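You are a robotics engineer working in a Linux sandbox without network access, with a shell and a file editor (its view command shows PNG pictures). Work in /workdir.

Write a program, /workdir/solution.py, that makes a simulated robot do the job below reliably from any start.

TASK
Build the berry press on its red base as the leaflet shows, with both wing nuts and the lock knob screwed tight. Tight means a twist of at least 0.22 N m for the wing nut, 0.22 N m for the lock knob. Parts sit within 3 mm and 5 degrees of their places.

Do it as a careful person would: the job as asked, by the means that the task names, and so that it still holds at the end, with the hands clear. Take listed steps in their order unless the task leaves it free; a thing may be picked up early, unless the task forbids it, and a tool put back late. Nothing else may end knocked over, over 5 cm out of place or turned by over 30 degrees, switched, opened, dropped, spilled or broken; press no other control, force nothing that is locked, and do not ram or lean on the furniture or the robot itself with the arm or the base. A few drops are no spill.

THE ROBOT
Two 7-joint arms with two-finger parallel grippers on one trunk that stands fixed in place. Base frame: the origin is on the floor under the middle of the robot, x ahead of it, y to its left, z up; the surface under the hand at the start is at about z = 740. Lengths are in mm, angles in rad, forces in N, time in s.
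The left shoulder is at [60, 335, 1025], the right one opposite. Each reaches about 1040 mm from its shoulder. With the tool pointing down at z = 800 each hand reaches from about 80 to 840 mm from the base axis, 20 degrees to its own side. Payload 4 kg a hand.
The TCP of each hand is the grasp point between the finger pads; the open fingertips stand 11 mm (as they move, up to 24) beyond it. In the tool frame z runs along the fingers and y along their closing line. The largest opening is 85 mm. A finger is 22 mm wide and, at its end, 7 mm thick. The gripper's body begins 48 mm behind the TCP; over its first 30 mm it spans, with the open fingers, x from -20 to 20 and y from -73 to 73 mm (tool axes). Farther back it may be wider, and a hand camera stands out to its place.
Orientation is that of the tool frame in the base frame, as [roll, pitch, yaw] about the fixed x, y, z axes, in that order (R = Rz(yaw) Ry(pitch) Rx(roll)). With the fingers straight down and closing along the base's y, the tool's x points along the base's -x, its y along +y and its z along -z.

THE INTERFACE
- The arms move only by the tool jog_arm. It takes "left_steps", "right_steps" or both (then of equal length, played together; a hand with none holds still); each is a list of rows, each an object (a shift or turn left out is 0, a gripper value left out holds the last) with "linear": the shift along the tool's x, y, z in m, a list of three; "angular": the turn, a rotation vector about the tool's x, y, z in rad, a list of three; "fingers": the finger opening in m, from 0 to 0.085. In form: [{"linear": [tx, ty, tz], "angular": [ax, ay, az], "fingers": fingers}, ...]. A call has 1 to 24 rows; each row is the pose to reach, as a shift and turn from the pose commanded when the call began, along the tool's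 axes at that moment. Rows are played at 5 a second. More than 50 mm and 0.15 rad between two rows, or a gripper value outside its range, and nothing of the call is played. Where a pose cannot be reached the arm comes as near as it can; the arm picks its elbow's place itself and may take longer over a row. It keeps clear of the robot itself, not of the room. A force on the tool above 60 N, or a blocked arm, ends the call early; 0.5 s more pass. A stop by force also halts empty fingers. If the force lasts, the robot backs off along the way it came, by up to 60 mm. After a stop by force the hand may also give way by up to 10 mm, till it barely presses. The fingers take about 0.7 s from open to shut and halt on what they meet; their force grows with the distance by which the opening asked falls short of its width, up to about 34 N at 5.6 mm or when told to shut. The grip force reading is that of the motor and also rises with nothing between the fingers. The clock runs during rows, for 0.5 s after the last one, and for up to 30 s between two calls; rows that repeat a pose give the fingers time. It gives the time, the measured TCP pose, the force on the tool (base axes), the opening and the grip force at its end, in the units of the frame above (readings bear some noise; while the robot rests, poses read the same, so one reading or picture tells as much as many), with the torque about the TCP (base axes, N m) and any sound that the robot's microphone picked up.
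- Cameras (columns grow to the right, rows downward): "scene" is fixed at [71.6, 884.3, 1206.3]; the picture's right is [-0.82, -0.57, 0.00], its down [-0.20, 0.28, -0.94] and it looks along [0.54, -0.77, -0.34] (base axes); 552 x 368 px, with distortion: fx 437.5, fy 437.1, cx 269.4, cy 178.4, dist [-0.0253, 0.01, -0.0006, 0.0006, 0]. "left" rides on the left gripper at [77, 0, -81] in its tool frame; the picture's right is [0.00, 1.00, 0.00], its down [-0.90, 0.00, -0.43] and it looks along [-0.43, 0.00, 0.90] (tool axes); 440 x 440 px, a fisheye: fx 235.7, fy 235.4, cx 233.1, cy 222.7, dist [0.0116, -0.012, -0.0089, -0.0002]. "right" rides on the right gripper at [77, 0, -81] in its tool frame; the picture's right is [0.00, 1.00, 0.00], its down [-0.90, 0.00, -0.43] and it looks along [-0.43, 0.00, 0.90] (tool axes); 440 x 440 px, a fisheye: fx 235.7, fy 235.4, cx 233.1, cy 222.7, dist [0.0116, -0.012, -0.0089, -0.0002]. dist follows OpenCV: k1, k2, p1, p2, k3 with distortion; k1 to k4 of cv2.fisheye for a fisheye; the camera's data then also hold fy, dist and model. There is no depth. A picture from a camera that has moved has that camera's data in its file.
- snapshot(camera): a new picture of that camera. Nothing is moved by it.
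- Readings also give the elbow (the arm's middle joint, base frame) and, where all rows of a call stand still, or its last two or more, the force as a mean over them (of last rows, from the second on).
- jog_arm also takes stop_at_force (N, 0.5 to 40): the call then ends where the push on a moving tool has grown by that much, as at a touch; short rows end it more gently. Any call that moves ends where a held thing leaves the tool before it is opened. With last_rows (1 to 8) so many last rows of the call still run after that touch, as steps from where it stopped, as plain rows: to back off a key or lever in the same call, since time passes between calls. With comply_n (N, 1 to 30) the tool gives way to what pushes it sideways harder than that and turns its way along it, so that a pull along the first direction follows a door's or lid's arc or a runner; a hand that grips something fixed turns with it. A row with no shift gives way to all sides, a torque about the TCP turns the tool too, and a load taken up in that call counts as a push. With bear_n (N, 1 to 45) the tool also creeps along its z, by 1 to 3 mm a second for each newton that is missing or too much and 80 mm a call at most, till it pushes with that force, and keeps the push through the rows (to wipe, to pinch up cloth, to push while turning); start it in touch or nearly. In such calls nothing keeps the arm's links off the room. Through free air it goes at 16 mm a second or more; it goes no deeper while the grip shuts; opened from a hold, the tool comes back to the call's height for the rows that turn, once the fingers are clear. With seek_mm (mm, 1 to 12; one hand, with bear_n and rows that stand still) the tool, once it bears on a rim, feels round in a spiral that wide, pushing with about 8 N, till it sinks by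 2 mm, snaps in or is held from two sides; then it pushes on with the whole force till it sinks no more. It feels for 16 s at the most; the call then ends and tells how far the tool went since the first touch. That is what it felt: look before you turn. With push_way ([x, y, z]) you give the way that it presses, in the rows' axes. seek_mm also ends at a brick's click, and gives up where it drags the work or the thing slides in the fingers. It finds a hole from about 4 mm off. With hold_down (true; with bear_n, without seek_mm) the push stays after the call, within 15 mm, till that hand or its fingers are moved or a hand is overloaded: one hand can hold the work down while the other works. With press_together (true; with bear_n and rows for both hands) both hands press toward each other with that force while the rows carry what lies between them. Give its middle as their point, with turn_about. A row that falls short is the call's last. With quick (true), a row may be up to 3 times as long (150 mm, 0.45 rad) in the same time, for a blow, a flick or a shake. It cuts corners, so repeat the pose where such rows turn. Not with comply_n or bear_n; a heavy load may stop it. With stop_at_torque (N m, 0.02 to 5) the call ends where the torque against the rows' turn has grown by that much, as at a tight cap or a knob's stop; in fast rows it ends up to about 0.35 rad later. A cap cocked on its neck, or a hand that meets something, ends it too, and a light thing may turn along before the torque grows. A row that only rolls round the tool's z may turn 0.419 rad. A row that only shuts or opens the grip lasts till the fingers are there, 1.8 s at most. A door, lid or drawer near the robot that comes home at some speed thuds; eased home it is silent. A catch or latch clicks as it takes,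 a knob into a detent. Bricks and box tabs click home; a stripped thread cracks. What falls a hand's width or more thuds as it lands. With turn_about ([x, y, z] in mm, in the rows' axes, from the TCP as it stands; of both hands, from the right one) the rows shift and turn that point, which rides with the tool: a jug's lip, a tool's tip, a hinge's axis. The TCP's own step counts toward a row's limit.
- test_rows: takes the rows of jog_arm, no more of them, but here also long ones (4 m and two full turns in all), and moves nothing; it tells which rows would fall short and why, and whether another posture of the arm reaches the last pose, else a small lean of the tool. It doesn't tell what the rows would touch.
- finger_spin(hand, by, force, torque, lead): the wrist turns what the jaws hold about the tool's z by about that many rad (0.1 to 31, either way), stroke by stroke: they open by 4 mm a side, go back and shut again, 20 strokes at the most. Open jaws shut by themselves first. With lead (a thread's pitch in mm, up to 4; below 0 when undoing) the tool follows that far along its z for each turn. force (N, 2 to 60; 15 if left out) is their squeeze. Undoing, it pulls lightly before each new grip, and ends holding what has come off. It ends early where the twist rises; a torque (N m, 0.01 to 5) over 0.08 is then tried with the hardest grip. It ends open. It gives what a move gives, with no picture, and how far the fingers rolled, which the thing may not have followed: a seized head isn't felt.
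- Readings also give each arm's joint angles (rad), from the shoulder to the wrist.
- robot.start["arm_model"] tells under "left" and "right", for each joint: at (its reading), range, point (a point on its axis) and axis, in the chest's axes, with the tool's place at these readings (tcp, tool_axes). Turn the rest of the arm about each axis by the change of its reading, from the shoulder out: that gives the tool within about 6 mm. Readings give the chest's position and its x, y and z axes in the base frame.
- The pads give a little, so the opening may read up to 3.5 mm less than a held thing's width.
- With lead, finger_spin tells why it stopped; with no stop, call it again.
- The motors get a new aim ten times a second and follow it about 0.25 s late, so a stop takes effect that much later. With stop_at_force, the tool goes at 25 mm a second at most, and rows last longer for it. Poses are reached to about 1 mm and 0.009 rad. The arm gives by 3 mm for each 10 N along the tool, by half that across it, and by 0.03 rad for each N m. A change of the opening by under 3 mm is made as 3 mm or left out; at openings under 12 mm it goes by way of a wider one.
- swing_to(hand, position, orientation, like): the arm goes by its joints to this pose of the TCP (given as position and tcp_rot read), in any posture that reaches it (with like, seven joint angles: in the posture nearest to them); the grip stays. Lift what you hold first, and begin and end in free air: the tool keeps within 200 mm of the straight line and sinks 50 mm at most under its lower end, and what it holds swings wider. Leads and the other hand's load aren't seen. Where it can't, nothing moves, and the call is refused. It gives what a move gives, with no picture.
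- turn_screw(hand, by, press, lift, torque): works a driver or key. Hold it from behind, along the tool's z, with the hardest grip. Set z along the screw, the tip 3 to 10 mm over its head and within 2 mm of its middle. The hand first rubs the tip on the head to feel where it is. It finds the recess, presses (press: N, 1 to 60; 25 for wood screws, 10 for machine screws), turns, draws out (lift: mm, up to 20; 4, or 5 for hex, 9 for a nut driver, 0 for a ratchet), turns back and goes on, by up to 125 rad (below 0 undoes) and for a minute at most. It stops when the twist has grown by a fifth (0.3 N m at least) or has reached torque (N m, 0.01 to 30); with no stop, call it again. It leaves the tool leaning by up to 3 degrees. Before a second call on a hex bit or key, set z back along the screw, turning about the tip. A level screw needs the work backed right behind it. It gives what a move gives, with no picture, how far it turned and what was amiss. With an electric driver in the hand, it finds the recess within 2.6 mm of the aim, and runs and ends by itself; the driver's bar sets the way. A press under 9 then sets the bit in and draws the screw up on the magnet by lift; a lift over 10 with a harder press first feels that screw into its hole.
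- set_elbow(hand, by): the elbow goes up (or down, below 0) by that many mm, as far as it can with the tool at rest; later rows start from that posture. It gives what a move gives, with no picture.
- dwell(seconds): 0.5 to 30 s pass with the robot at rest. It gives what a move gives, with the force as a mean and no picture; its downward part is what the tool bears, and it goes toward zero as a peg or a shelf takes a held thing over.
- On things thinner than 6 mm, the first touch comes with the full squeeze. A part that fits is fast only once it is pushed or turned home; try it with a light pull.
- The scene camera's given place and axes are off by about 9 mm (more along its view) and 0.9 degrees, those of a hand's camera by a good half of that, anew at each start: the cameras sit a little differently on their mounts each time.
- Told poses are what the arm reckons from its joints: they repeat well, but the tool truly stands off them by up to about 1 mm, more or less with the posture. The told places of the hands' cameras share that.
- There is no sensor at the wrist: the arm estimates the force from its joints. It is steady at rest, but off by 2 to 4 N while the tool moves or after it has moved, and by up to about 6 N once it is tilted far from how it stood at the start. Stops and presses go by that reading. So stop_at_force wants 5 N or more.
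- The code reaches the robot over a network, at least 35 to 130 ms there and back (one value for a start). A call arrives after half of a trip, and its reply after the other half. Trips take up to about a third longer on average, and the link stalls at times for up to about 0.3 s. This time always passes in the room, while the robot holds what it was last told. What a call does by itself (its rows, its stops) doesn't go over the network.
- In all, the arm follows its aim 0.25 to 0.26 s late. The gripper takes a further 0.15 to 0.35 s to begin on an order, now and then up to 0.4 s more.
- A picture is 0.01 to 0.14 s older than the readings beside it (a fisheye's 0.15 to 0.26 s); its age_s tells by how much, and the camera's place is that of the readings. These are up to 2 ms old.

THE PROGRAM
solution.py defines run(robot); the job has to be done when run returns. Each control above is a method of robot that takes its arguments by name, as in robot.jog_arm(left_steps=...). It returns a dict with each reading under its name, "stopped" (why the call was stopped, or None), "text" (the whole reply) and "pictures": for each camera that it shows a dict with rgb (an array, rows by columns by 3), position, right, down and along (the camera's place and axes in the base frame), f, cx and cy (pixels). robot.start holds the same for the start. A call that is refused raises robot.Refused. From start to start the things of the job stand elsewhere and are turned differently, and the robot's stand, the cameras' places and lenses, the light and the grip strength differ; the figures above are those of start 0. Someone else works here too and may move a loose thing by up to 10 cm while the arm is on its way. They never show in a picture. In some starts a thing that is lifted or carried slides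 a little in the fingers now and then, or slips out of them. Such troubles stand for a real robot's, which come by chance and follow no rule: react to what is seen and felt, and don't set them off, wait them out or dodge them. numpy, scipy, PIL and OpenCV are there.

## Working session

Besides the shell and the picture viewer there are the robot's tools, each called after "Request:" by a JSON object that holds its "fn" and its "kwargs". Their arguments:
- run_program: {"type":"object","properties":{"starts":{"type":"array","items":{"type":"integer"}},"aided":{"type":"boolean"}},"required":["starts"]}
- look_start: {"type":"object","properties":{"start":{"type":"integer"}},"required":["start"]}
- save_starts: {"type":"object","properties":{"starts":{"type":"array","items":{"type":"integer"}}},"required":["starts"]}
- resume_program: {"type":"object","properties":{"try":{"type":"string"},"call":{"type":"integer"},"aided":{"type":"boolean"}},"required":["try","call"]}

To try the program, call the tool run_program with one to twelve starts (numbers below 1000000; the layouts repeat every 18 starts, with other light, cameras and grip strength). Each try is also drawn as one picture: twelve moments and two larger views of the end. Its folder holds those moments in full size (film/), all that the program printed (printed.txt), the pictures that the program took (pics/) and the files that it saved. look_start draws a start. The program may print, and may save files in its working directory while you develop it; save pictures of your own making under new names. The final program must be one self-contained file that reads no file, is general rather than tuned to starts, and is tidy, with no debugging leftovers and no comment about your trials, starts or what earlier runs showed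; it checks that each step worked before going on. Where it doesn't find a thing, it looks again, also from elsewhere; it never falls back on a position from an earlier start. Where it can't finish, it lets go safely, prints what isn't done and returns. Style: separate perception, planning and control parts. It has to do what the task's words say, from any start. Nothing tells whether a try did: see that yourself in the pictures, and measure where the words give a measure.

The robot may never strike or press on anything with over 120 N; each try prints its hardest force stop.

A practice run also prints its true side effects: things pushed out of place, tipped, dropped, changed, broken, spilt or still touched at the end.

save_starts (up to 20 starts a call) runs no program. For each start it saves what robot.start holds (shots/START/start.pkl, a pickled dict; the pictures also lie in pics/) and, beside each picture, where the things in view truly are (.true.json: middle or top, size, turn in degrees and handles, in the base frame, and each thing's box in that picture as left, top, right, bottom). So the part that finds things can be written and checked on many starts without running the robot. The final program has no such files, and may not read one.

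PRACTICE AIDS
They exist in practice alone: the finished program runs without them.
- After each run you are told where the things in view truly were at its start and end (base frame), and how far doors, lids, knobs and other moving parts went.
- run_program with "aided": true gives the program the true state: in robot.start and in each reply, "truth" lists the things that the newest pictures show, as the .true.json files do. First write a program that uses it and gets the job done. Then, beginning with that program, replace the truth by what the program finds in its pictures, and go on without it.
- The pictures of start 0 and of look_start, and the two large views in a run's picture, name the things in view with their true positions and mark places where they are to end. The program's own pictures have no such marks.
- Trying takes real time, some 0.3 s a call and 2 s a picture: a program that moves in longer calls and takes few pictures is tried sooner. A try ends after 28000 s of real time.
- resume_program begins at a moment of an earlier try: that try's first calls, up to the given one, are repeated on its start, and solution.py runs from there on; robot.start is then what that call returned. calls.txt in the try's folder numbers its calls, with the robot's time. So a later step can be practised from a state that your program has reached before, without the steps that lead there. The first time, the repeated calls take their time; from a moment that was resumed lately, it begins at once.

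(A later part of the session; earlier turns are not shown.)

```bash
cd /workdir; cat src/c_perception.py | sed -n 341,671p
```

```text
        height = 3 * round(height / 3)
        if height not in self.layers:
            self.layers[height] = self.gather([flat.edges for flat in self.flats], height)
        return self.layers[height]

    def add(self, total, layer, offset, share):
        x, y = round(offset[0] / self.cell) + self.border, round(offset[1] / self.cell) + self.border
        cv2.scaleAdd(layer[y:y + total.shape[0], x:x + total.shape[1]], share, total, total)

    def search(self, kind, rests, count):
        """The best guesses for a thing of this kind that lies in one of the given ways."""
        if not self.flats:
            return []
        tints = kind.tint and [flat.tint(kind.tint) - 0.4 for flat in self.flats]
        tint_at = functools.lru_cache(None)(lambda height: self.gather(tints, height)[0])
        guesses = []
        for rest in rests:
            points, angles = top_lines(kind, rest)
            tinted = kind.tinted(rest)
            best = np.full(tuple(2 * self.reach[::-1] + 1), -1, np.float32)
            best_yaw = np.zeros_like(best)
            for yaw in yaws_of(kind, rest, 1.6 * self.cell):
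                spin, score = pose(turn=Z * yaw), np.zeros_like(best)
                for k, (point, angle) in enumerate(zip(carry(spin, points).tolist(), angles + 2 * yaw)):
                    cos, sin, shown = self.edges(point[2])
                    self.add(score, cos, point, np.cos(angle) / len(points))
                    self.add(score, sin, point, np.sin(angle) / len(points))
                    if k % 3 == 0:
                        self.add(score, shown, point, -0.6 / len(points))
                for point in carry(spin, tinted).tolist():
                    self.add(score, tint_at(6 * round(point[2] / 6 + 0.4)), point, 0.6 / len(tinted))
                best_yaw[score > best] = yaw
                np.maximum(best, score, best)
            rows, columns = np.nonzero(best == cv2.dilate(best, np.ones((int(16 / self.cell) | 1,) * 2)))
            for rank, k in enumerate(np.argsort(-best[rows, columns])[:count]):
                at = (np.array([columns[k], rows[k]]) - self.reach) * self.cell
                T = self.window @ pose([*at, 0], Z * best_yaw[rows[k], columns[k]]) @ rest
                guesses.append((best[rows[k], columns[k]] + 0.2 * (rank == 0 and any(rest is r for r in kind.rests)), T))
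        return [T for _, T in sorted(guesses, key=lambda guess: -guess[0])]


def top_lines(kind, rest, most=56):
    """Level lines of a lying thing that show from above: points and doubled angles of their normals."""
    shape = kind.shape.moved(rest)
    points, tangents = shape.outline(np.array([1.0, 2.0, 3000.0]))
    shown = np.mean([~shape.hides(points, eye) for eye in circle(150, 400, 6, 0.3)], axis=0)
    keep = np.nonzero((shown > 0.7) & (abs(tangents[:, 2]) < 0.6))[0]
    keep = np.random.RandomState(0).permutation(keep)[:most]
    return points[keep], 2 * np.arctan2(tangents[keep, 1], tangents[keep, 0]) + np.pi


def yaws_of(kind, rest, step):
    """The turns on the table that look different, `step` mm apart at the thing's far end."""
    if kind.round and abs(rest[2, 2]) > 0.99:
        return [0.0]
    twice = any(np.allclose(HALF_TURN @ rest, rest @ twin, atol=0.1) for twin in kind.twins)
    span = np.pi if twice else 2 * np.pi
    far = min(norm(carry(rest, kind.corners)[:, :2]).max(), 90)
    return np.linspace(0, span, int(span * far / step) + 1, endpoint=False)


LEVEL = np.array([5, 5, 0.3, 0.005, 0.005, 0.1])
FLAT = np.array([5, 5, 0.002, 1e-5, 1e-5, 0.1])
LOOSE = np.array([5, 5, 6, 0.2, 0.2, 0.1])
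CLOSE_WIDTHS = (4, 2.5, 1.5, 1, 0.7)


def nearest_views(views, point, most=5):
    """The nearest views that have the point in their frame."""
    views = [view for view in views if view.in_frame(view.project(point))]
    return sorted(views, key=lambda view: norm(view.eye - point))[:most]


def clashes(thing, others):
    """Whether the thing would stand inside the table or one of the others."""
    skin = carry(thing.pose, thing.kind.skin)
    if skin[:, 2].min() < TABLE_Z - 5:
        return True
    for other in others:
        if norm(other.middle - thing.middle) < other.kind.radius + thing.kind.radius:
            deep = -7 if other.kind in (REST, LEAFLET) and thing.score > 0.52 else -3
            inner = (other.gap(np.vstack([skin, carry(thing.pose, thing.kind.core)])) < deep).sum()
            inner += (thing.gap(carry(other.pose, np.vstack([other.kind.skin, other.kind.core]))) < deep).sum()
            if inner > 3 or norm(other.middle - thing.middle) < 10 and other.kind is thing.kind:
                return True
    return False


def best_fit(kind, T, views, others, widths=(2.5, 1.5, 1, 0.7)):
    """Fit a guess, level as it is unless it clearly fits better when let loose."""
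    thing = Thing(kind, T)
    views = nearest_views(views, thing.middle)
    thing.fit(views, LEVEL, others, widths)
    if kind.leans and len(views) > 1 and thing.score > 0.2:
        loose = Thing(kind, T).fit(views, LOOSE, others, widths[:1] + widths)
        if loose.score > thing.score + 0.02:
            thing = loose
    if kind is BASE and thing.score > 0.3:
        turns = [Thing(kind, thing.pose @ pose(turn=Z * k * np.pi / 4)).judge(views, others) for k in range(8)]
        thing = max(turns, key=lambda t: t.score).fit(views, LEVEL, others, widths[1:])
    thing.views = views
    return thing


def reconsider(thing, others):
    """Try a doubtful fit in the poses that it is easily mistaken for; a small thing in all the ways it can lie."""
    kind, views = thing.kind, thing.views
    guesses = [(thing.pose @ mistake, LOOSE) for mistake in kind.mistakes]
    guesses += [(pose([*thing.middle[:2], TABLE_Z], Z * yaw) @ rest, LEVEL)
                for rest in kind.rests if kind.radius < 30 for yaw in yaws_of(kind, rest, 14)]
    for T, spread in guesses if 0.2 < thing.score < 0.56 and len(views) > 1 else ():
        other = Thing(kind, T).fit(views, spread, others, CLOSE_WIDTHS)
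        if other.score > max(thing.score + 0.02, 0.4 * (spread is LEVEL)) and not clashes(other, others):
            other.views, thing = views, other
    return thing


def shake(thing, others, rounds):
    """Try to better a doubtful fit from disturbed poses."""
    random = np.random.RandomState(1)
    for _ in range(rounds):
        T = shifted(turned(thing.pose, random.randn(3) * 0.12, thing.middle), random.randn(3) * 4)
        other = Thing(thing.kind, T).fit(thing.views, LOOSE, others)
        if other.score > thing.score + 0.005 and not clashes(other, others):
            other.views, thing = thing.views, other
    return thing


def plausible(kind, T, table, others):
    """Whether a guess has its weight over the table and is not for the most part inside another thing."""
    core = carry(T, kind.core)
    on_table = (abs(carry(inverse(table.pose), core.mean(0))[:2]) < TABLE_HALF).all()
    return on_table and not any((other.gap(core) < 0).mean() > 0.3 for other in others)


def least_score(thing):
    """The score from which a fit is believed. It is higher where no colour backs it, and for staves,
    for which wood grain and wooden holders are easily taken."""
    return 0.42 if thing.kind is STAVE or not len(thing.kind.tinted(thing.pose)) else 0.3


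def find_things(views, window, half, cell, wanted, table, known):
    """Search a window of the table for so many things of each kind as `wanted` says."""
    found = []
    for least, leaning in ((0.56, False), (0.52, True), (0, True)):
        missing = {kind: count - sum(t.kind is kind for t in found) for kind, count in wanted.items()}
        if not any(missing.values()):
            break
        evidence = Evidence(views, window, half, cell, table, known + found)
        fits = []
        for kind, count in missing.items():
            if count:
                guesses = evidence.search(kind, kind.rests + leaning * kind.leans, count + 3)
                guesses = [T for T in guesses if plausible(kind, T, table, known + found)]
                tried = [best_fit(kind, T, views, known + found) for T in guesses[:count + 1 + len(kind.rests) + 9 * leaning]]
                tried.sort(key=lambda t: -t.score)
                fits += [reconsider(t, known + found) if leaning and k < count + 2 else t for k, t in enumerate(tried)]
        for thing in sorted(fits, key=lambda t: -t.score):
            if missing[thing.kind] and thing.shown > 0.1 and plausible(thing.kind, thing.pose, table, known + found):
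                if leaning and thing.kind.leans and 0.35 < thing.score < 0.62 and len(thing.views) > 1:
                    thing = shake(thing, known + found, 6)
                if thing.score > max(least, least_score(thing)) and not clashes(thing, known + found):
                    found.append(thing)
                    missing[thing.kind] -= 1
    return found


def find_leaflet(views, table):
    evidence = Evidence(views, table.pose, TABLE_HALF - [100, 250], 5.0, table, border=270)
    fits = [Thing(LEAFLET, T).fit(views, LEVEL * [4, 4, 9, 4, 4, 1], widths=(6, 4, 3, 2, 1))
            for T in evidence.search(LEAFLET, LEAFLET.rests, 5)]
    return max(fits, key=lambda thing: thing.score)


def find_rest(bar, views, table, others):
    """The crossbar's rest, where the bar lies on it and hides most of it."""
    views = nearest_views(views, bar.middle)
    evidence = Evidence(views, pose([*bar.middle[:2], TABLE_Z]), (60, 60), 2.0, table, others)
    fits = [best_fit(REST, T, views, others) for T in evidence.search(REST, REST.rests, 8)]
    return sorted(fits, key=lambda thing: thing.score)[-1:]


def table_masks(view):
    """Where a view shows the table's wood, in sun or shade, its red strips, and anything at all.
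    Hues are taken against that of the brightest wood, as each camera has its own cast."""
    hue, depth, light = cv2.split(cv2.cvtColor(cv2.GaussianBlur(view.rgb.astype(np.float32), (0, 0), 1), cv2.COLOR_RGB2HSV))
    warm = (hue > 22) & (hue < 56) & (depth > 0.17) & (light > 40)
    if not warm.any():
        return np.zeros(view.rgb.shape, np.float32)
    bright = np.percentile(light[warm], 92)
    off = (hue - np.median(hue[warm & (light > 0.72 * bright)]) + 180) % 360 - 180
    wood = (off > -5) & (off < 15) & (depth > 0.12) & (light > 0.35 * bright)
    masks = np.dstack([wood, (off > -55) & (off < -18) & (depth > 0.2), light > 0]) & (light > 45)[..., None]
    if view.fisheye:
        masks[290:] = False
    return masks.astype(np.float32)


def guess_table(pictures):
    """The table's rough pose, from where the pictures show light wood and the red strips at its ends."""
    cell = 8.0
    x, y = np.meshgrid(np.arange(-500, 1500, cell), np.arange(-1500, 1500, cell))
    plane = np.dstack([x, y, 0 * x + TABLE_Z])
    votes = 0
    for picture in pictures:
        view = View(picture, told_pose(picture))
        ahead = (plane - view.eye) @ view.camera[:3, 2:3] > 0
        votes = votes + view.sample(table_masks(view), view.project(plane)) * ahead
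    wood, red, seen = cv2.split(votes)
    wood, red = (2 * wood - seen + red) / np.maximum(seen, 1), red / np.maximum(seen, 1)
    around = np.dstack(np.meshgrid(*[np.arange(-800, 801, cell)] * 2))

    def best_place(yaw):
        deep, wide = abs(around @ heading(yaw)[:2]), abs(around @ heading(yaw + np.pi / 2)[:2])
        top = (deep < 350) & (wide < 600)
        strips = top & (wide > 555)
        expected = 1.0 * (top & ~strips) - 0.7 * ((deep < 290) & (wide < 495)) - ((deep < 410) & (wide < 660) & ~top)
        score = sum(cv2.filter2D(image, -1, kernel.astype(np.float32), borderType=cv2.BORDER_CONSTANT)
                    for image, kernel in ((wood, expected), (red, 4 * strips)))
        return score.max(), yaw, plane.reshape(-1, 3)[score.argmax()].tolist()

    yaw = max(map(best_place, np.radians(np.arange(-88, 90, 4))))[1]
    _, yaw, at = max(map(best_place, yaw + np.radians(np.arange(-3, 3.1, 0.5))))
    return Thing(TABLE, pose(at, Z * yaw))


def level_poses(thing):
    """The poses in which a thing can rest on the bare table where it is, and how far off each is (mm)."""
    kind = thing.kind
    for rest, twin in itertools.product(kind.rests, kind.twins):
        up = thing.pose[:3, :3] @ (rest @ twin)[2, :3]
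        T = turned(thing.pose, unit(np.cross(up, Z)) * np.arccos(np.clip(up[2], -1, 1)), thing.middle)
        T = shifted(T, Z * (TABLE_Z - carry(T, kind.corners)[:, 2].min()))
        if abs(T[2, :3] @ (rest @ twin)[2, :3]) > 0.99:
            yield T, norm(carry(T, kind.corners) - carry(thing.pose, kind.corners)).max()


def laid_level(thing):
    return min(level_poses(thing), key=lambda pair: pair[1])


def settle(thing, others):
    """Lay a thing level, unless it shows clearly that it leans on something."""
    T, off = laid_level(thing)
    if off < 2.5 or not thing.kind.leans:
        thing.pose = T if thing.kind is not LEAFLET else thing.pose
    elif off < 12 and thing.views:
        level = Thing(thing.kind, T).fit(thing.views, FLAT, others)
        propped = any(other.gap(carry(thing.pose, thing.kind.skin), 0, 3).min() < 3 for other in others)
        if level.score > thing.judge(thing.views, others).score - (0.01 if propped else 0.08) and not clashes(level, others):
            thing.pose = laid_level(level)[0]


def refit(thing, views, others):
    """A fresh fit of a thing in closer views; it keeps its tilt and height if it lies level, unless it has clearly rolled."""
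    fresh = Thing(thing.kind, thing.pose).fit(views, FLAT, others, CLOSE_WIDTHS)
    rolled = [Thing(NUT, T).fit(views, FLAT, others, CLOSE_WIDTHS) for T, off in level_poses(thing) if thing.kind is NUT and 3 < off < 20]
    fresh = max([fit for fit in rolled if fit.support > fresh.support + 0.03] or [fresh], key=lambda fit: fit.support)
    fresh.views = views + thing.views[:3]
    if laid_level(thing)[1] > 0.5:
        both = Thing(thing.kind, thing.pose).fit(fresh.views, LOOSE, others, CLOSE_WIDTHS).judge(views, others)
        if both.score > fresh.score - 0.03:
            both.views, fresh = fresh.views, both
    return fresh


def fit_standing(parts, views, others):
    """Fit joined parts of the press, which may have been nudged along the table, as one thing at the first one's pose.
    By the time that there is more than one, their place is well known."""
    T, leeway = parts[0].pose, 2 if len(parts) == 1 else 0.6
    kind = Kind('press', sum((part.kind.shape.moved(inverse(T) @ part.pose) for part in parts), Shape()), None, Z)
    best = Thing(kind, T).fit(views, [leeway, leeway, 0.6, 0.002, 0.002, leeway / 200], others, CLOSE_WIDTHS[1:])
    if best.support < 0.5 and best.shown > 0.12:
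        fits = [Thing(kind, shifted(T, by)).fit(views, LEVEL, others, CLOSE_WIDTHS) for by in (*circle(6, 0, 4), *circle(14, 0, 8))]
        best = max([fit for fit in fits if fit.support > max(best.support + 0.12, 0.5)] or [best], key=lambda fit: fit.support)
    return best


def most_likely(kind, T, views, others, steady, loose, guesses, axes=np.eye(3), pinch=None):
    """Fit a thing that ought to be at T, give or take `steady`. Another pose has to fit clearly better,
    the more so the less there is to see and the farther it takes the thing from where it is pinched."""
    views = [view.wary(6) for view in views]
    best = Thing(kind, T).fit(views, steady, others, CLOSE_WIDTHS[2:], axes)
    needed = max(best.support + 0.08 + 0.12 * ramp(best.shown, 0.6, 0.3), 0.42)
    in_view = max(0.9 * best.shown * (best.support > 0.33), 0.3)
    for guess in [T, *guesses]:
        if best.support < 0.72:
            other = Thing(kind, guess).fit(views, loose, others, CLOSE_WIDTHS, axes)
            slid = 0 if pinch is None else norm(carry(other.pose @ inverse(T), pinch) - pinch)
            merit = other.support * min(other.shown / in_view, 1) - 0.012 * max(slid - 5, 0)
            if merit > needed and other.shown > 0.3:
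                best, needed = other, merit + 0.02
    best.views = views
    return best


def fit_in_hand(kind, T, tool, pinch, view, others, doubt):
    """Fit a held thing that was last known at T; it may have slid, or swung about the pinched spot, far if nothing nearer fits.
    The knob's tilt does not show from above, and its weight has no lever."""
    steady = doubt * np.array([1, 0.6, 1, 0.008, 0.008, 0.008])
    loose = np.array([3, 0.6, 3, 0.03, 0.1, 0.03]) * np.repeat([1, {KNOB: 0.05, NUT: 3}.get(kind, 1)], 3)
    for swings in ([0],) if kind is KNOB else ([0, 0.15, -0.15, 0.35, -0.35, 0.6, -0.6], [0, *np.linspace(-1.7, 1.7, 28)]):
        guesses = [shifted(turned(T, swing * tool[:3, 1], pinch), -Z * slide) for swing in swings for slide in (0, 6)]
        thing = most_likely(kind, T, [view], others, steady, loose, guesses[1:], tool[:3, :3], pinch)
        if thing.support > (0.65 if kind is CROSSBAR else 0.47) or thing.shown < 0.15:
            break
    return thing


def fit_on_seat(kind, T, views, others):
    """Fit a part that ought to sit at T, but may have stuck higher up, aslant or beside its seat."""
    middle, spin = carry(T, kind.middle), 0.25 if kind is NUT else 0.02
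    guesses = [shifted(T, Z * up) for up in (4, 8, 13, 19)]
    guesses += [shifted(turned(T, 0.12 * axis, middle), Z * 0.1 * kind.radius) for axis in (T[:3, 0], -T[:3, 0], T[:3, 1], -T[:3, 1])]
    guesses += [shifted(T, T[:3, 0] * out + Z * up) for out in (-16, -9, 9, 16) for up in (6, 15) if kind is STAVE]
    guesses += [T @ pose(turn=Z * k * np.pi / 8) for k in range(1, 8) if kind is NUT]
    return most_likely(kind, T, views, others, [1, 1, 0.8, 0.008, 0.008, spin], [3, 3, 4, 0.08, 0.08, spin + 0.1], guesses)


def fit_on_thread(kind, T, sink, views, others):
    """Fit a nut or knob that was put on at T, however far it has been screwed down since."""
    guesses = [shifted(T, -Z * sink * share) @ pose(turn=Z * k * np.pi / 8) for k in range(1 if kind.round else 8) for share in (0, 0.5, 1)]
    fits = [Thing(kind, guess).fit(views, [1, 1, 2, 0.008, 0.008, 0.2], others, CLOSE_WIDTHS[1:]) for guess in guesses]
    return max(fits, key=lambda fit: fit.score)


def misfit(kind, T, wanted):
    """How far a part at T is from its seat, as a share of what counts as seated. The seat holds it
    sideways once it is down, so its height tells most."""
    turn = turn_between(wanted, T) * [1, 1, not (kind.round or kind is NUT)]
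    return max(norm((carry(T, kind.middle) - carry(wanted, kind.middle)) / [5.5, 5.5, 2.8]), norm(turn) / 0.07)
```

```bash
cd /workdir; sed -n 1,260p src/f_job.py
```

```text
# ======================================================================================
# Control: taking parts up, putting them in, and screwing them tight
# ======================================================================================

NUT_TWIST, KNOB_TWIST = 0.35, 0.24
LEAST_TURNS, MOST_TURNS = 4.5, 10


class Stuck(Exception):
    """The job cannot go on."""


class Fitter:
    """The hands' skills. Each checks its outcome and raises Mishap where that is not as it should be."""

    def __init__(self, robot):
        self.crew = Crew(robot)
        self.room, self.arms = self.crew.room, self.crew.arms
        self.lookout = Lookout(self.crew)
        self.fitted = self.lookout.fixed
        self.tight, self.turns, self.lost_at = [], collections.Counter(), None

    def the(self, kind):
        return next((thing for thing in self.room.things if thing.kind is kind), None)

    def free_seats(self, kind):
        """The free seats for a kind of part, and a cost that has the far ones filled first."""
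        seats = seats_of(kind, self.the(SEATS[kind].on))
        taken = [thing.pose[:3, 3] for thing in self.fitted if thing.kind is kind]
        seats = np.array([seat for seat in seats if all(norm(seat[:2, 3] - at[:2]) > 20 for at in taken)])
        return seats, (norm(seats[:, :2, 3]).max() - norm(seats[:, :2, 3])) / 200

    def lose(self, thing):
        self.room.things = self.room.without(thing)
        self.lost_at = thing.middle

    def confirm(self, arm, thing):
        """Fit a thing anew from where the hand is; tells how it has to be moved to match."""
        fresh = refit(thing, [arm.look()], self.room.without(thing))
        if fresh.score < 0.28 and fresh.support < 0.55:
            self.lose(thing)
            self.lookout.doubted.append(thing)
            raise Mishap(f'the {thing.kind.name} is not where it was')
        change = fresh.pose @ inverse(thing.pose)
        thing.pose, thing.views = fresh.pose, fresh.views
        return change

    def approach(self, way, closed):
        """Bring the fingers round or behind a thing, as it is seen from close by."""
        arm, thing = way.arm, way.thing
        end = way.moves[-1] @ way.tool
        self.crew.travel(arm, backed(way.tool, STAND_OFF), way.posture, [way.tool, end, shifted(end, LIFT * Z)], way.opening)
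        self.room.failures.append(way.tool)
        change = self.confirm(arm, thing)
        self.room.failures.pop()
        tool = shifted(way.tool, carry(change, thing.middle) - thing.middle) if thing.kind.round or not closed else change @ way.tool
        if self.room.hand_gap(np.array([tool, tool]), [way.width, way.opening], [thing]).min() < -0.5:
            raise Mishap(f'the {thing.kind.name} needs another grasp')
        arm.go(backed(tool, 45))
        arm.go(backed(tool, 6), stop_at_force=12) and arm.go(tool, 3, stop_at_force=12)
        self.lose(thing)
        if norm((arm.pose - tool)[:3, 3]) > 3:
            self.room.failures.append(way.tool)
            raise Mishap(f'something is in the way at the {thing.kind.name}')
        return tool

    def shove(self, way):
        """Push a thing along the table, and find it again."""
        arm, slide = way.arm, way.moves[-1][:3, 3]
        self.approach(way, False)
        self.room.shoved_from.append(way.thing.middle)
        arm.go(shifted(arm.pose, slide), 10, stop_at_force=14)
        arm.go(shifted(arm.pose, 6 * Z - 6 * unit(slide)), 8)
        self.room.failures.append(way.tool)
        self.lost_at = carry(way.end, way.thing.kind.middle)
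        self.recover()

    def fetch(self, pick):
        """Take a thing up and see how it lies in the hand."""
        arm, thing = pick.arm, pick.thing
        level = laid_level(thing)[1] < 0.5
        tool, sink = self.approach(pick, True), Z * 0
        if thing.kind is NUT and pick.width > 40 and carry(thing.pose, WING_TIPS)[:, 2].min() < TABLE_Z + 6:
            sink = Z * (TABLE_Z - 0.7 - carry(tool, lattice([-11, 11], [0], [fingertip(pick.width)]))[:, 2].min())
            arm.go(shifted(tool, sink))
        arm.grip(0)
        if abs(arm.width - pick.width) > 3.5:
            self.room.failures.append(pick.tool)
            arm.grip(pick.opening)
            raise Mishap(f'the grasp of the {thing.kind.name} failed')
        arm.load = Load(thing.kind, inverse(shifted(pick.tool, sink)) @ pick.body, pick.width, pick.opening, pick.tool)
        free = pick.moves[-1] @ arm.pose
        path = stepped([arm.pose, *pick.moves @ arm.pose, shifted(free, 12 * Z)], 5, TURN / 2)
        if not (arm.play(path, stop_at_force=25) and arm.go(shifted(free, LIFT * Z), 25)):
            arm.rest(1)
            if arm.holds:
                self.room.failures.append(pick.tool)
                arm.grip(pick.opening)
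                arm.load = None
            raise Mishap(f'the {thing.kind.name} did not come up')
        self.check_load(arm, arm.look(), 1.2 if level else 2.5)
        self.lost_at = None

    def check_load(self, arm, view, doubt=0.4):
        """Measure how the held thing lies in the hand; tells whether the picture agrees with that."""
        load = arm.load
        if not arm.holds:
            raise Mishap(f'the {load.kind.name} has slipped out')
        pinch = carry(arm.pose, pivot(load.kind, inverse(load.held), load.width))
        thing = fit_in_hand(load.kind, arm.carried.pose, arm.pose, pinch, view, self.room.things, doubt)
        if thing.support > 0.3:
            load.held = inverse(arm.pose) @ thing.pose
        return thing.support > 0.3 or thing.shown < 0.15

    def release(self, arm):
        """Let go, and draw the hand back; gives the thing as it was left."""
        thing, opening = arm.carried, arm.load.opening
        arm.load = None
        arm.grip(opening)
        self.room.things.append(thing)
        arm.go(backed(arm.pose, 24), 8, stop_at_force=15)
        arm.go(backed(arm.pose, STAND_OFF - 24))
        return thing

    def set_down(self, arm):
        """Put the held thing on a free spot of the table. The grasp has not got it to a seat, so another is preferred next."""
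        load = arm.load
        places, costs, rise = self.room.spots(load.kind, self.the(BASE).middle, (0, 2, 5, 15))
        ways = self.room.ways(load.kind, places, costs, load.grasp, rise, [arm])
        if not ways:
            raise Mishap(f'there is no place for the {load.kind.name}')
        way = ways[0]
        self.crew.travel(arm, shifted(way.tool, 25 * Z), way.posture, [way.tool, backed(way.tool, STAND_OFF)])
        self.check_load(arm, arm.look())
        tool = way.body @ inverse(load.held)
        arm.go(shifted(tool, 8 * Z), 15, stop_at_force=9) and arm.go(shifted(tool, -0.3 * Z), 1.5, stop_at_force=6)
        thing = self.release(arm)
        thing.pose = laid_level(Thing(thing.kind, way.body))[0]
        self.room.failures.append(load.taken_at)
        self.confirm(arm, thing)
        return thing

    def measure_press(self, arm, views, kind):
        """Fit anew the part of the press that this kind of part goes on; gives its pose as this arm now has it."""
        carrier = self.the(SEATS[kind].on)
        joined = {NUT: [CROSSBAR], HANDLE: [NUT], KNOB: [NUT, HANDLE]}.get(kind, [])
        parts = [carrier] + [thing for thing in self.fitted if thing.kind in joined]
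        fresh = fit_standing(parts, views, self.room.without(*parts) + ([arm.carried] if arm.load else []))
        if fresh.support < 0.35 and arm.load and not self.fitted:
            self.set_down(arm)
            self.lose(carrier)
            raise Mishap('the base is not where it was')
        if fresh.support < 0.3:
            return carrier.pose
        level = aimed(np.r_[fresh.pose[:2, 3], carrier.pose[2, 3]], Z, fresh.pose[:3, 0])
        change = level @ inverse(carrier.pose)
        for thing in [self.the(BASE), *self.fitted]:
            thing.pose = change @ thing.pose
        return fresh.pose

    def deliver(self, arm):
        """Bring the held part to a seat and put it in; tells whether there was a way to."""
        load, kind = arm.load, arm.load.kind
        seat, carrier = SEATS[kind], self.the(SEATS[kind].on)
        places, costs, rise = seat.places(*self.free_seats(kind))
        ways = self.room.ways(kind, places, costs, load.grasp, rise, [arm])
        if not ways or ways.cost[0] > 1.5 * HOPELESS:
            return False
        way = ways[0]
        release = (carry(way.body, kind.middle) - carry(carrier.pose, kind.middle))[2] - seat.height
        home = inverse(carrier.pose) @ shifted(way.body, -Z * release)
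        hover = shifted(way.tool, Z * (seat.clear - release))
        self.crew.travel(arm, hover, way.posture, [way.tool, backed(way.tool, STAND_OFF)])
        if not any(self.insert(arm, home, release, radius) for radius in (4, 6, 8)):
            self.room.failures.append(way.tool)
            raise Mishap(f'the {kind.name} does not go in')
        thing = self.release(arm)
        self.check_seated(arm, thing, home)
        self.fitted.append(thing)
        return True

    def insert(self, arm, home, release, radius):
        """One try at lowering the load into its seat, feeling round where it sticks; it is lifted out again if that fails.
        Tells whether the hand is done with it: it is down, or it has slipped out and may have dropped in."""
        load, seat = arm.load, SEATS[arm.load.kind]
        goal = self.the(seat.on).pose @ home

        def tool_at(height):
            tool = shifted(goal, Z * height) @ inverse(load.held)
            if norm(turn_between(arm.pose, tool)) > 0.4:
                raise Mishap(f'the {load.kind.name} has swung in the hand')
            return tool

        def height():
            return (arm.carried.pose - goal)[2, 3]

        if seat.clear > seat.entry + HOVER:  # a stave shows best before it sinks between the others
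            self.check_load(arm, arm.look())
            arm.go(tool_at(seat.entry + HOVER), stop_at_force=9)
        view = arm.look()
        if not arm.holds:
            return True
        self.check_load(arm, view)
        goal = self.measure_press(arm, [view], load.kind) @ home
        arm.go(tool_at(seat.entry + 7), 8, stop_at_force=20)
        if arm.go(tool_at(max(seat.entry - 6, release)), 2, stop_at_force=10) and height() > release + 1:
            arm.go(tool_at(release), 4, stop_at_force=10)
        for _ in range(2):  # the handle sinks twice: over the stud, then over the square
            stuck_at = height()
            if stuck_at > release + 1.5 and arm.holds:
                arm.dab(stuck_at - release, seat.dabs) if seat.dabs else arm.seek(radius)
            if height() > stuck_at - 4:
                break
        view = arm.look()
        if not arm.holds:
            return True
        agreed = self.check_load(arm, view)
        foot = carry(arm.carried.pose, load.kind.corners)
        foot = foot[foot[:, 2] < foot[:, 2].min() + 3.5].mean(0)
        if agreed and height() < release + 2 and (load.kind is not STAVE or norm((foot - goal[:3, 3])[:2]) < 6):
            return True
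        arm.go(shifted(arm.pose, Z * (seat.clear - height())), 10)
        return False

    def check_seated(self, arm, thing, home):
        """See that a part sits at its place on the press, from more sides if the first look leaves a doubt."""
        carrier, views, others = self.the(SEATS[thing.kind].on), [arm.look()], self.room.without(thing)
        for last in (False, True):
            thing.pose = seat = carrier.pose @ home
            if last:
                views += self.lookout.around(thing.middle, 230, 2, [thing])
                seat = self.measure_press(arm, views, thing.kind) @ home
            fresh = fit_on_seat(thing.kind, seat, views, others)
            if fresh.support > 0.42 and (fresh.shown > 0.5 or last) and misfit(thing.kind, fresh.pose, seat) < 1:
                thing.pose = carrier.pose @ home
                return
        if fresh.support > 0.42:
            thing.pose, thing.views = fresh.pose, views
        else:
            self.lose(thing)
        raise Mishap(f'the {thing.kind.name} is not seated')

    def find_on_thread(self, arm, thing, seat, doubt):
        """See how far a nut or knob is down from its seat on the press. In doubt, it is lost if it does not show there."""
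        views, others = [arm.look()], self.room.without(thing)
        for more in (2 * doubt, 0):
            top = self.measure_press(arm, views, thing.kind) @ seat
            fresh = fit_on_thread(thing.kind, top, TWISTS[thing.kind].sink, views, others)
            if fresh.score > 0.45 and norm((fresh.pose - top)[:2, 3]) < 6:
                thing.pose = aimed(np.r_[top[:2, 3], fresh.pose[2, 3]], Z, fresh.pose[:3, 0])
                return (top - thing.pose)[2, 3]
            views += self.lookout.around(thing.middle, 200, more, [thing])
        if doubt:
            self.fitted.remove(thing)
            self.lose(thing)
            raise Mishap(f'the {thing.kind.name} is not on its stud')
        return 0
```

```bash
cd /workdir; sed -n 261,509p src/f_job.py
```

```text
    def screw(self, thing):
        """Screw a nut or knob down its stud till it is tight, and see that it is down."""
        kind, twist, seat = thing.kind, TWISTS[thing.kind], SEATS[thing.kind]
        carrier = self.the(seat.on)
        top = inverse(carrier.pose) @ min(seats_of(kind, carrier), key=lambda T: norm((T - thing.pose)[:3, 3]))
        centre = top[:3, 3] + Z * (twist.centre - twist.sink)
        way = self.room.best_twist(thing, carry(carrier.pose, centre), twist)
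        if way is None:
            self.room.failures.clear()
            raise Mishap(f'the {kind.name} is out of reach')
        arm, place = way.arm, inverse(carrier.pose) @ way.tool
        onward = twist.rehearsal(way.tool, carry(carrier.pose, centre))[:-1]
        self.crew.travel(arm, backed(way.tool, 45), way.posture, onward, twist.opening)
        views = [arm.look()]
        there = self.measure_press(arm, views, kind)
        if twist.fork:
            wings = fit_on_thread(kind, there @ top, twist.sink, views, self.room.without(thing)).pose[:3, 0]
            strokes = self.fork_strokes(arm, there @ place, wings, twist)
        else:
            strokes = self.grip_strokes(arm, there @ place, carry(there, centre), twist)
        tight = False
        for turns, tight in strokes:
            self.turns[thing] += turns
            if tight:
                break
        arm.go(backed(arm.pose, 45 + (arm.pose - there @ place)[:3, 3] @ arm.pose[:3, 2]), 15)
        doubt = not tight or self.turns[thing] < LEAST_TURNS
        down = self.find_on_thread(arm, thing, top, doubt)
        if not tight or doubt and down < twist.sink / 2:
            self.room.failures.append(way.tool)
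            raise Mishap(f'the {kind.name} is not screwed home')
        self.tight.append(thing)

    def fork_strokes(self, arm, tool, wings, twist):
        """Run a wing nut down with the open fingers as a fork; yields each stroke's turns, and whether the nut is tight."""
        window, play, misses = twist.window, 0.72, 0

        def angle():
            return turn_between(tool, arm.pose) @ tool[:3, 2]

        wings = np.arctan2(wings @ tool[:3, 1], wings @ tool[:3, 0])
        for _ in range(2 * MOST_TURNS):
            start = (wings + window + 0.05) % np.pi - window - 0.05
            down = tool @ pose(turn=Z * start)
            arm.roll(start - angle())
            arm.go(backed(down, 36), fingers=twist.opening)
            if not arm.go(down, 10, stop_at_force=12):
                return
            for _ in range(4):
                if angle() > window - 0.04 or arm.roll(window - angle(), 0.17, stop_at_torque=0.36):
                    break
                clear = tool @ pose(turn=Z * (angle() - 0.45))
                arm.go(clear, fingers=twist.opening) or arm.go(clear)
                if self.wrench(arm, twist.opening):
                    yield (angle() - start) / (2 * np.pi), True
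                misses += 1
                if misses == 3:
                    return
                arm.go(tool @ pose(turn=Z * angle()), fingers=twist.opening)
            wings = angle() - play
            arm.go(tool @ pose(turn=Z * (angle() - 0.3)))
            arm.go(backed(arm.pose, 36))
            yield max(wings - start, 0) / (2 * np.pi), False

    @staticmethod
    def wrench(arm, opening):
        """Turn against a wing nut's wings in small steps; tells whether it is tight. Its twist is the torque that goes
        when the fingers open. An upright hand pinches the hub for this; a leaning one would slip off it."""
        arm.grip(0 if arm.pose[2, 2] < -0.975 else opening)
        moments, width = [arm.moment[2]], arm.width
        for _ in range(12):
            arm.jog([pose(turn=Z * 0.07)] * 2)
            moments.append(arm.moment[2])
            if moments[-1] - np.median(moments[:3]) > 1.7 * NUT_TWIST or abs(arm.width - width) > 3:
                break
        arm.grip(opening + 9)
        return max(moments[-2:]) - arm.moment[2] > NUT_TWIST

    @staticmethod
    def grip_strokes(arm, tool, centre, twist):
        """Turn the knob down till the pads slip on it; yields each stroke's turns, and whether the knob is tight.
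        Its twist is the torque that goes when the fingers open."""
        stroke = [twist.turned(tool, centre, angle) for angle in np.linspace(-twist.window, twist.window, 16)]
        felt, at = [], arm.go(tool, 10, stop_at_force=12) and arm.play(stroke[7::-1])
        for _ in np.arange(0, MOST_TURNS, twist.window / np.pi) if at else ():
            arm.grip(0)
            gripped = abs(arm.width - grasps_of(KNOB).widths[0]) < 3.5 and arm.jog(inverse(stroke[0]) @ stroke[1:], stop_at_torque=1.2)
            loaded = arm.moment[2]
            arm.grip(twist.opening)
            felt = felt[-2:] + [loaded - arm.moment[2]]
            yield gripped * twist.window / np.pi, len(felt) == 3 and min(felt) > 0.6 * KNOB_TWIST and np.mean(felt) > KNOB_TWIST
            if not (gripped and arm.jog(inverse(stroke[-1]) @ stroke[-2::-1])):
                return
            if norm((arm.pose - stroke[0])[:3, 3]) > 1.5:
                arm.go(stroke[0])

    def recover(self):
        """Bring the hands into free air after a mishap, and look for what was lost."""
        for arm in self.arms:
            if arm.load:
                arm.rest(1)
            if arm.load and not arm.holds:
                self.lost_at, arm.load = arm.carried.middle, None
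            if not arm.parked and not arm.load and self.lost_at is not None:
                if arm.pose[2, 3] < TABLE_Z + 150 or arm.width > 5 and norm(arm.pose[:3, 3] - self.lost_at) < 80:
                    arm.go(backed(arm.pose, 20), 8, stop_at_force=20) and arm.go(backed(arm.pose, 45))
        if self.lost_at is not None and not any(arm.load for arm in self.arms):
            spot, self.lost_at = self.lost_at, None
            self.lookout.search_near(spot)


# ======================================================================================
# The job
# ======================================================================================

MOVES_PER_PART, SEARCH_ROUNDS = 24, 6


class Job(Fitter):
    """Builds the press part by part, in the leaflet's order."""

    def __init__(self, robot):
        super().__init__(robot)
        self.handy = []

    def wanting(self, kind):
        """How many parts of a kind are not yet in place, or not yet tight."""
        return STOCK[kind] - sum(thing.kind is kind for thing in (self.tight if kind in TWISTS else self.fitted))

    def loose(self, *kinds):
        """The loose parts of some kinds, the most urgent first."""
        return sorted((thing for thing in self.room.without(*self.fitted) if thing.kind in kinds), key=self.urgency, reverse=True)

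    def urgency(self, thing):
        """Parts near the base and parts on top of others are best taken first."""
        top = carry(thing.pose, thing.kind.corners)[:, 2].max() - TABLE_Z
        return 4 * ramp(norm((thing.middle - self.the(BASE).pose[:3, 3])[:2]), 230, 140) + ramp(top, 14, 60)

    def choose(self, kind):
        """The best pick of a part of this kind: straight to a seat if that can be done, else to a free spot."""
        targets = [SEATS[kind].places(*self.free_seats(kind))]
        targets += [self.room.spots(kind, self.the(BASE).middle, drops) for drops in ((0,), (0, 5))]
        best = None
        for thing in self.loose(kind):
            bonus, upright = self.urgency(thing), max((thing.pose @ twin)[2, 2] for twin in kind.twins) > 0.95
            for (places, costs, rise), good_enough in zip(targets, (3, 4.5, 11)):
                pick = (best is None or best.cost + bonus > good_enough) and self.room.best_pick(thing, places, costs, rise)
                if pick:
                    pick.direct = places is targets[0][0]
                    pick.cost += (0 if pick.direct else 1.5 + 4 * upright - min(costs)) - bonus
                    best = pick if best is None or pick.cost < best.cost else best
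        return best

    def clear_ground(self):
        """Move a part that the growing press would hem in; tells whether there was one to move."""
        hemmed = []
        for thing in self.loose(*PARTS):
            if thing not in self.handy:
                (hemmed if self.room.hemmed_in(thing, self.the(BASE)) else self.handy).append(thing)
        for thing in hemmed:
            pick = self.room.best_pick(thing, *self.room.spots(thing.kind, self.the(BASE).middle))
            if pick:
                self.fetch(pick)
                self.handy.append(self.set_down(pick.arm))
                return True
        return self.dislodge(hemmed)

    def dislodge(self, things):
        """Pull one of the things out from under others, or else push one to a better place; tells whether that could be done."""
        pull = next(filter(None, map(self.room.best_pull, things)), None)
        shove = None if pull else next(filter(None, map(self.room.best_shove, things)), None)
        if pull:
            self.fetch(pull)
            self.handy.append(self.set_down(pull.arm))
        elif shove:
            self.shove(shove)
        return bool(pull or shove)

    def search(self, kind):
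        if self.lookout.rounds == SEARCH_ROUNDS:
            raise Stuck(f'a {kind.name} is nowhere to be seen')
        self.lookout.search_everywhere(kind)

    def take(self, kind):
        """Take up a part of this kind; where none can be taken, dislodge one, or look for them anew."""
        pick = self.choose(kind)
        if pick and pick.cost < 2 * HOPELESS:
            self.fetch(pick)
            if not pick.direct:
                self.set_down(pick.arm)
        elif not self.dislodge(self.loose(kind)):
            self.room.failures.clear()
            if kind in self.lookout.missing:
                self.search(kind)
            for thing in self.loose(kind)[:1]:
                self.lookout.search_near(thing.middle)

    def advance(self, kind, clearing):
        """Make one move toward having a part of this kind in place."""
        arm = next((arm for arm in self.arms if arm.load), None)
        slack = [thing for thing in self.fitted if thing.kind in TWISTS and thing not in self.tight]
        if self.the(BASE) is None:
            self.search(BASE)
        elif arm:
            if arm.load.kind is not kind or not self.deliver(arm):
                self.set_down(arm)
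        elif slack:
            self.screw(slack[0])
        elif not (clearing and self.clear_ground()):
            self.take(kind)

    def fit(self, kind):
        """Put one more part of a kind in its place."""
        wanting = self.wanting(kind)
        for move in range(MOVES_PER_PART):
            try:
                self.advance(kind, clearing=len(self.fitted) < 2 and move < 8)
            except Mishap:
                self.recover()
            if self.wanting(kind) < wanting:
                return
        raise Stuck(f'a {kind.name} could not be fitted')

    def build(self):
        self.lookout.first_survey()
        for kind in PARTS:
            while self.wanting(kind):
                self.fit(kind)

    def withdraw(self):
        """Put down what is still held, and bring the hands clear."""
        for arm in self.arms:
            for _ in range(4):
                try:
                    if arm.load:
                        self.set_down(arm)
                    self.crew.park(arm)
                except Mishap:
                    self.recover()


def run(robot):
    cv2.setNumThreads(1)
    job = Job(robot)
    try:
        job.build()
    except Exception as reason:
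        print(f'Stopped: {reason}. Not done:', ', '.join(f'{job.wanting(kind)} x {kind.name}' for kind in PARTS if job.wanting(kind)))
    job.withdraw()
```

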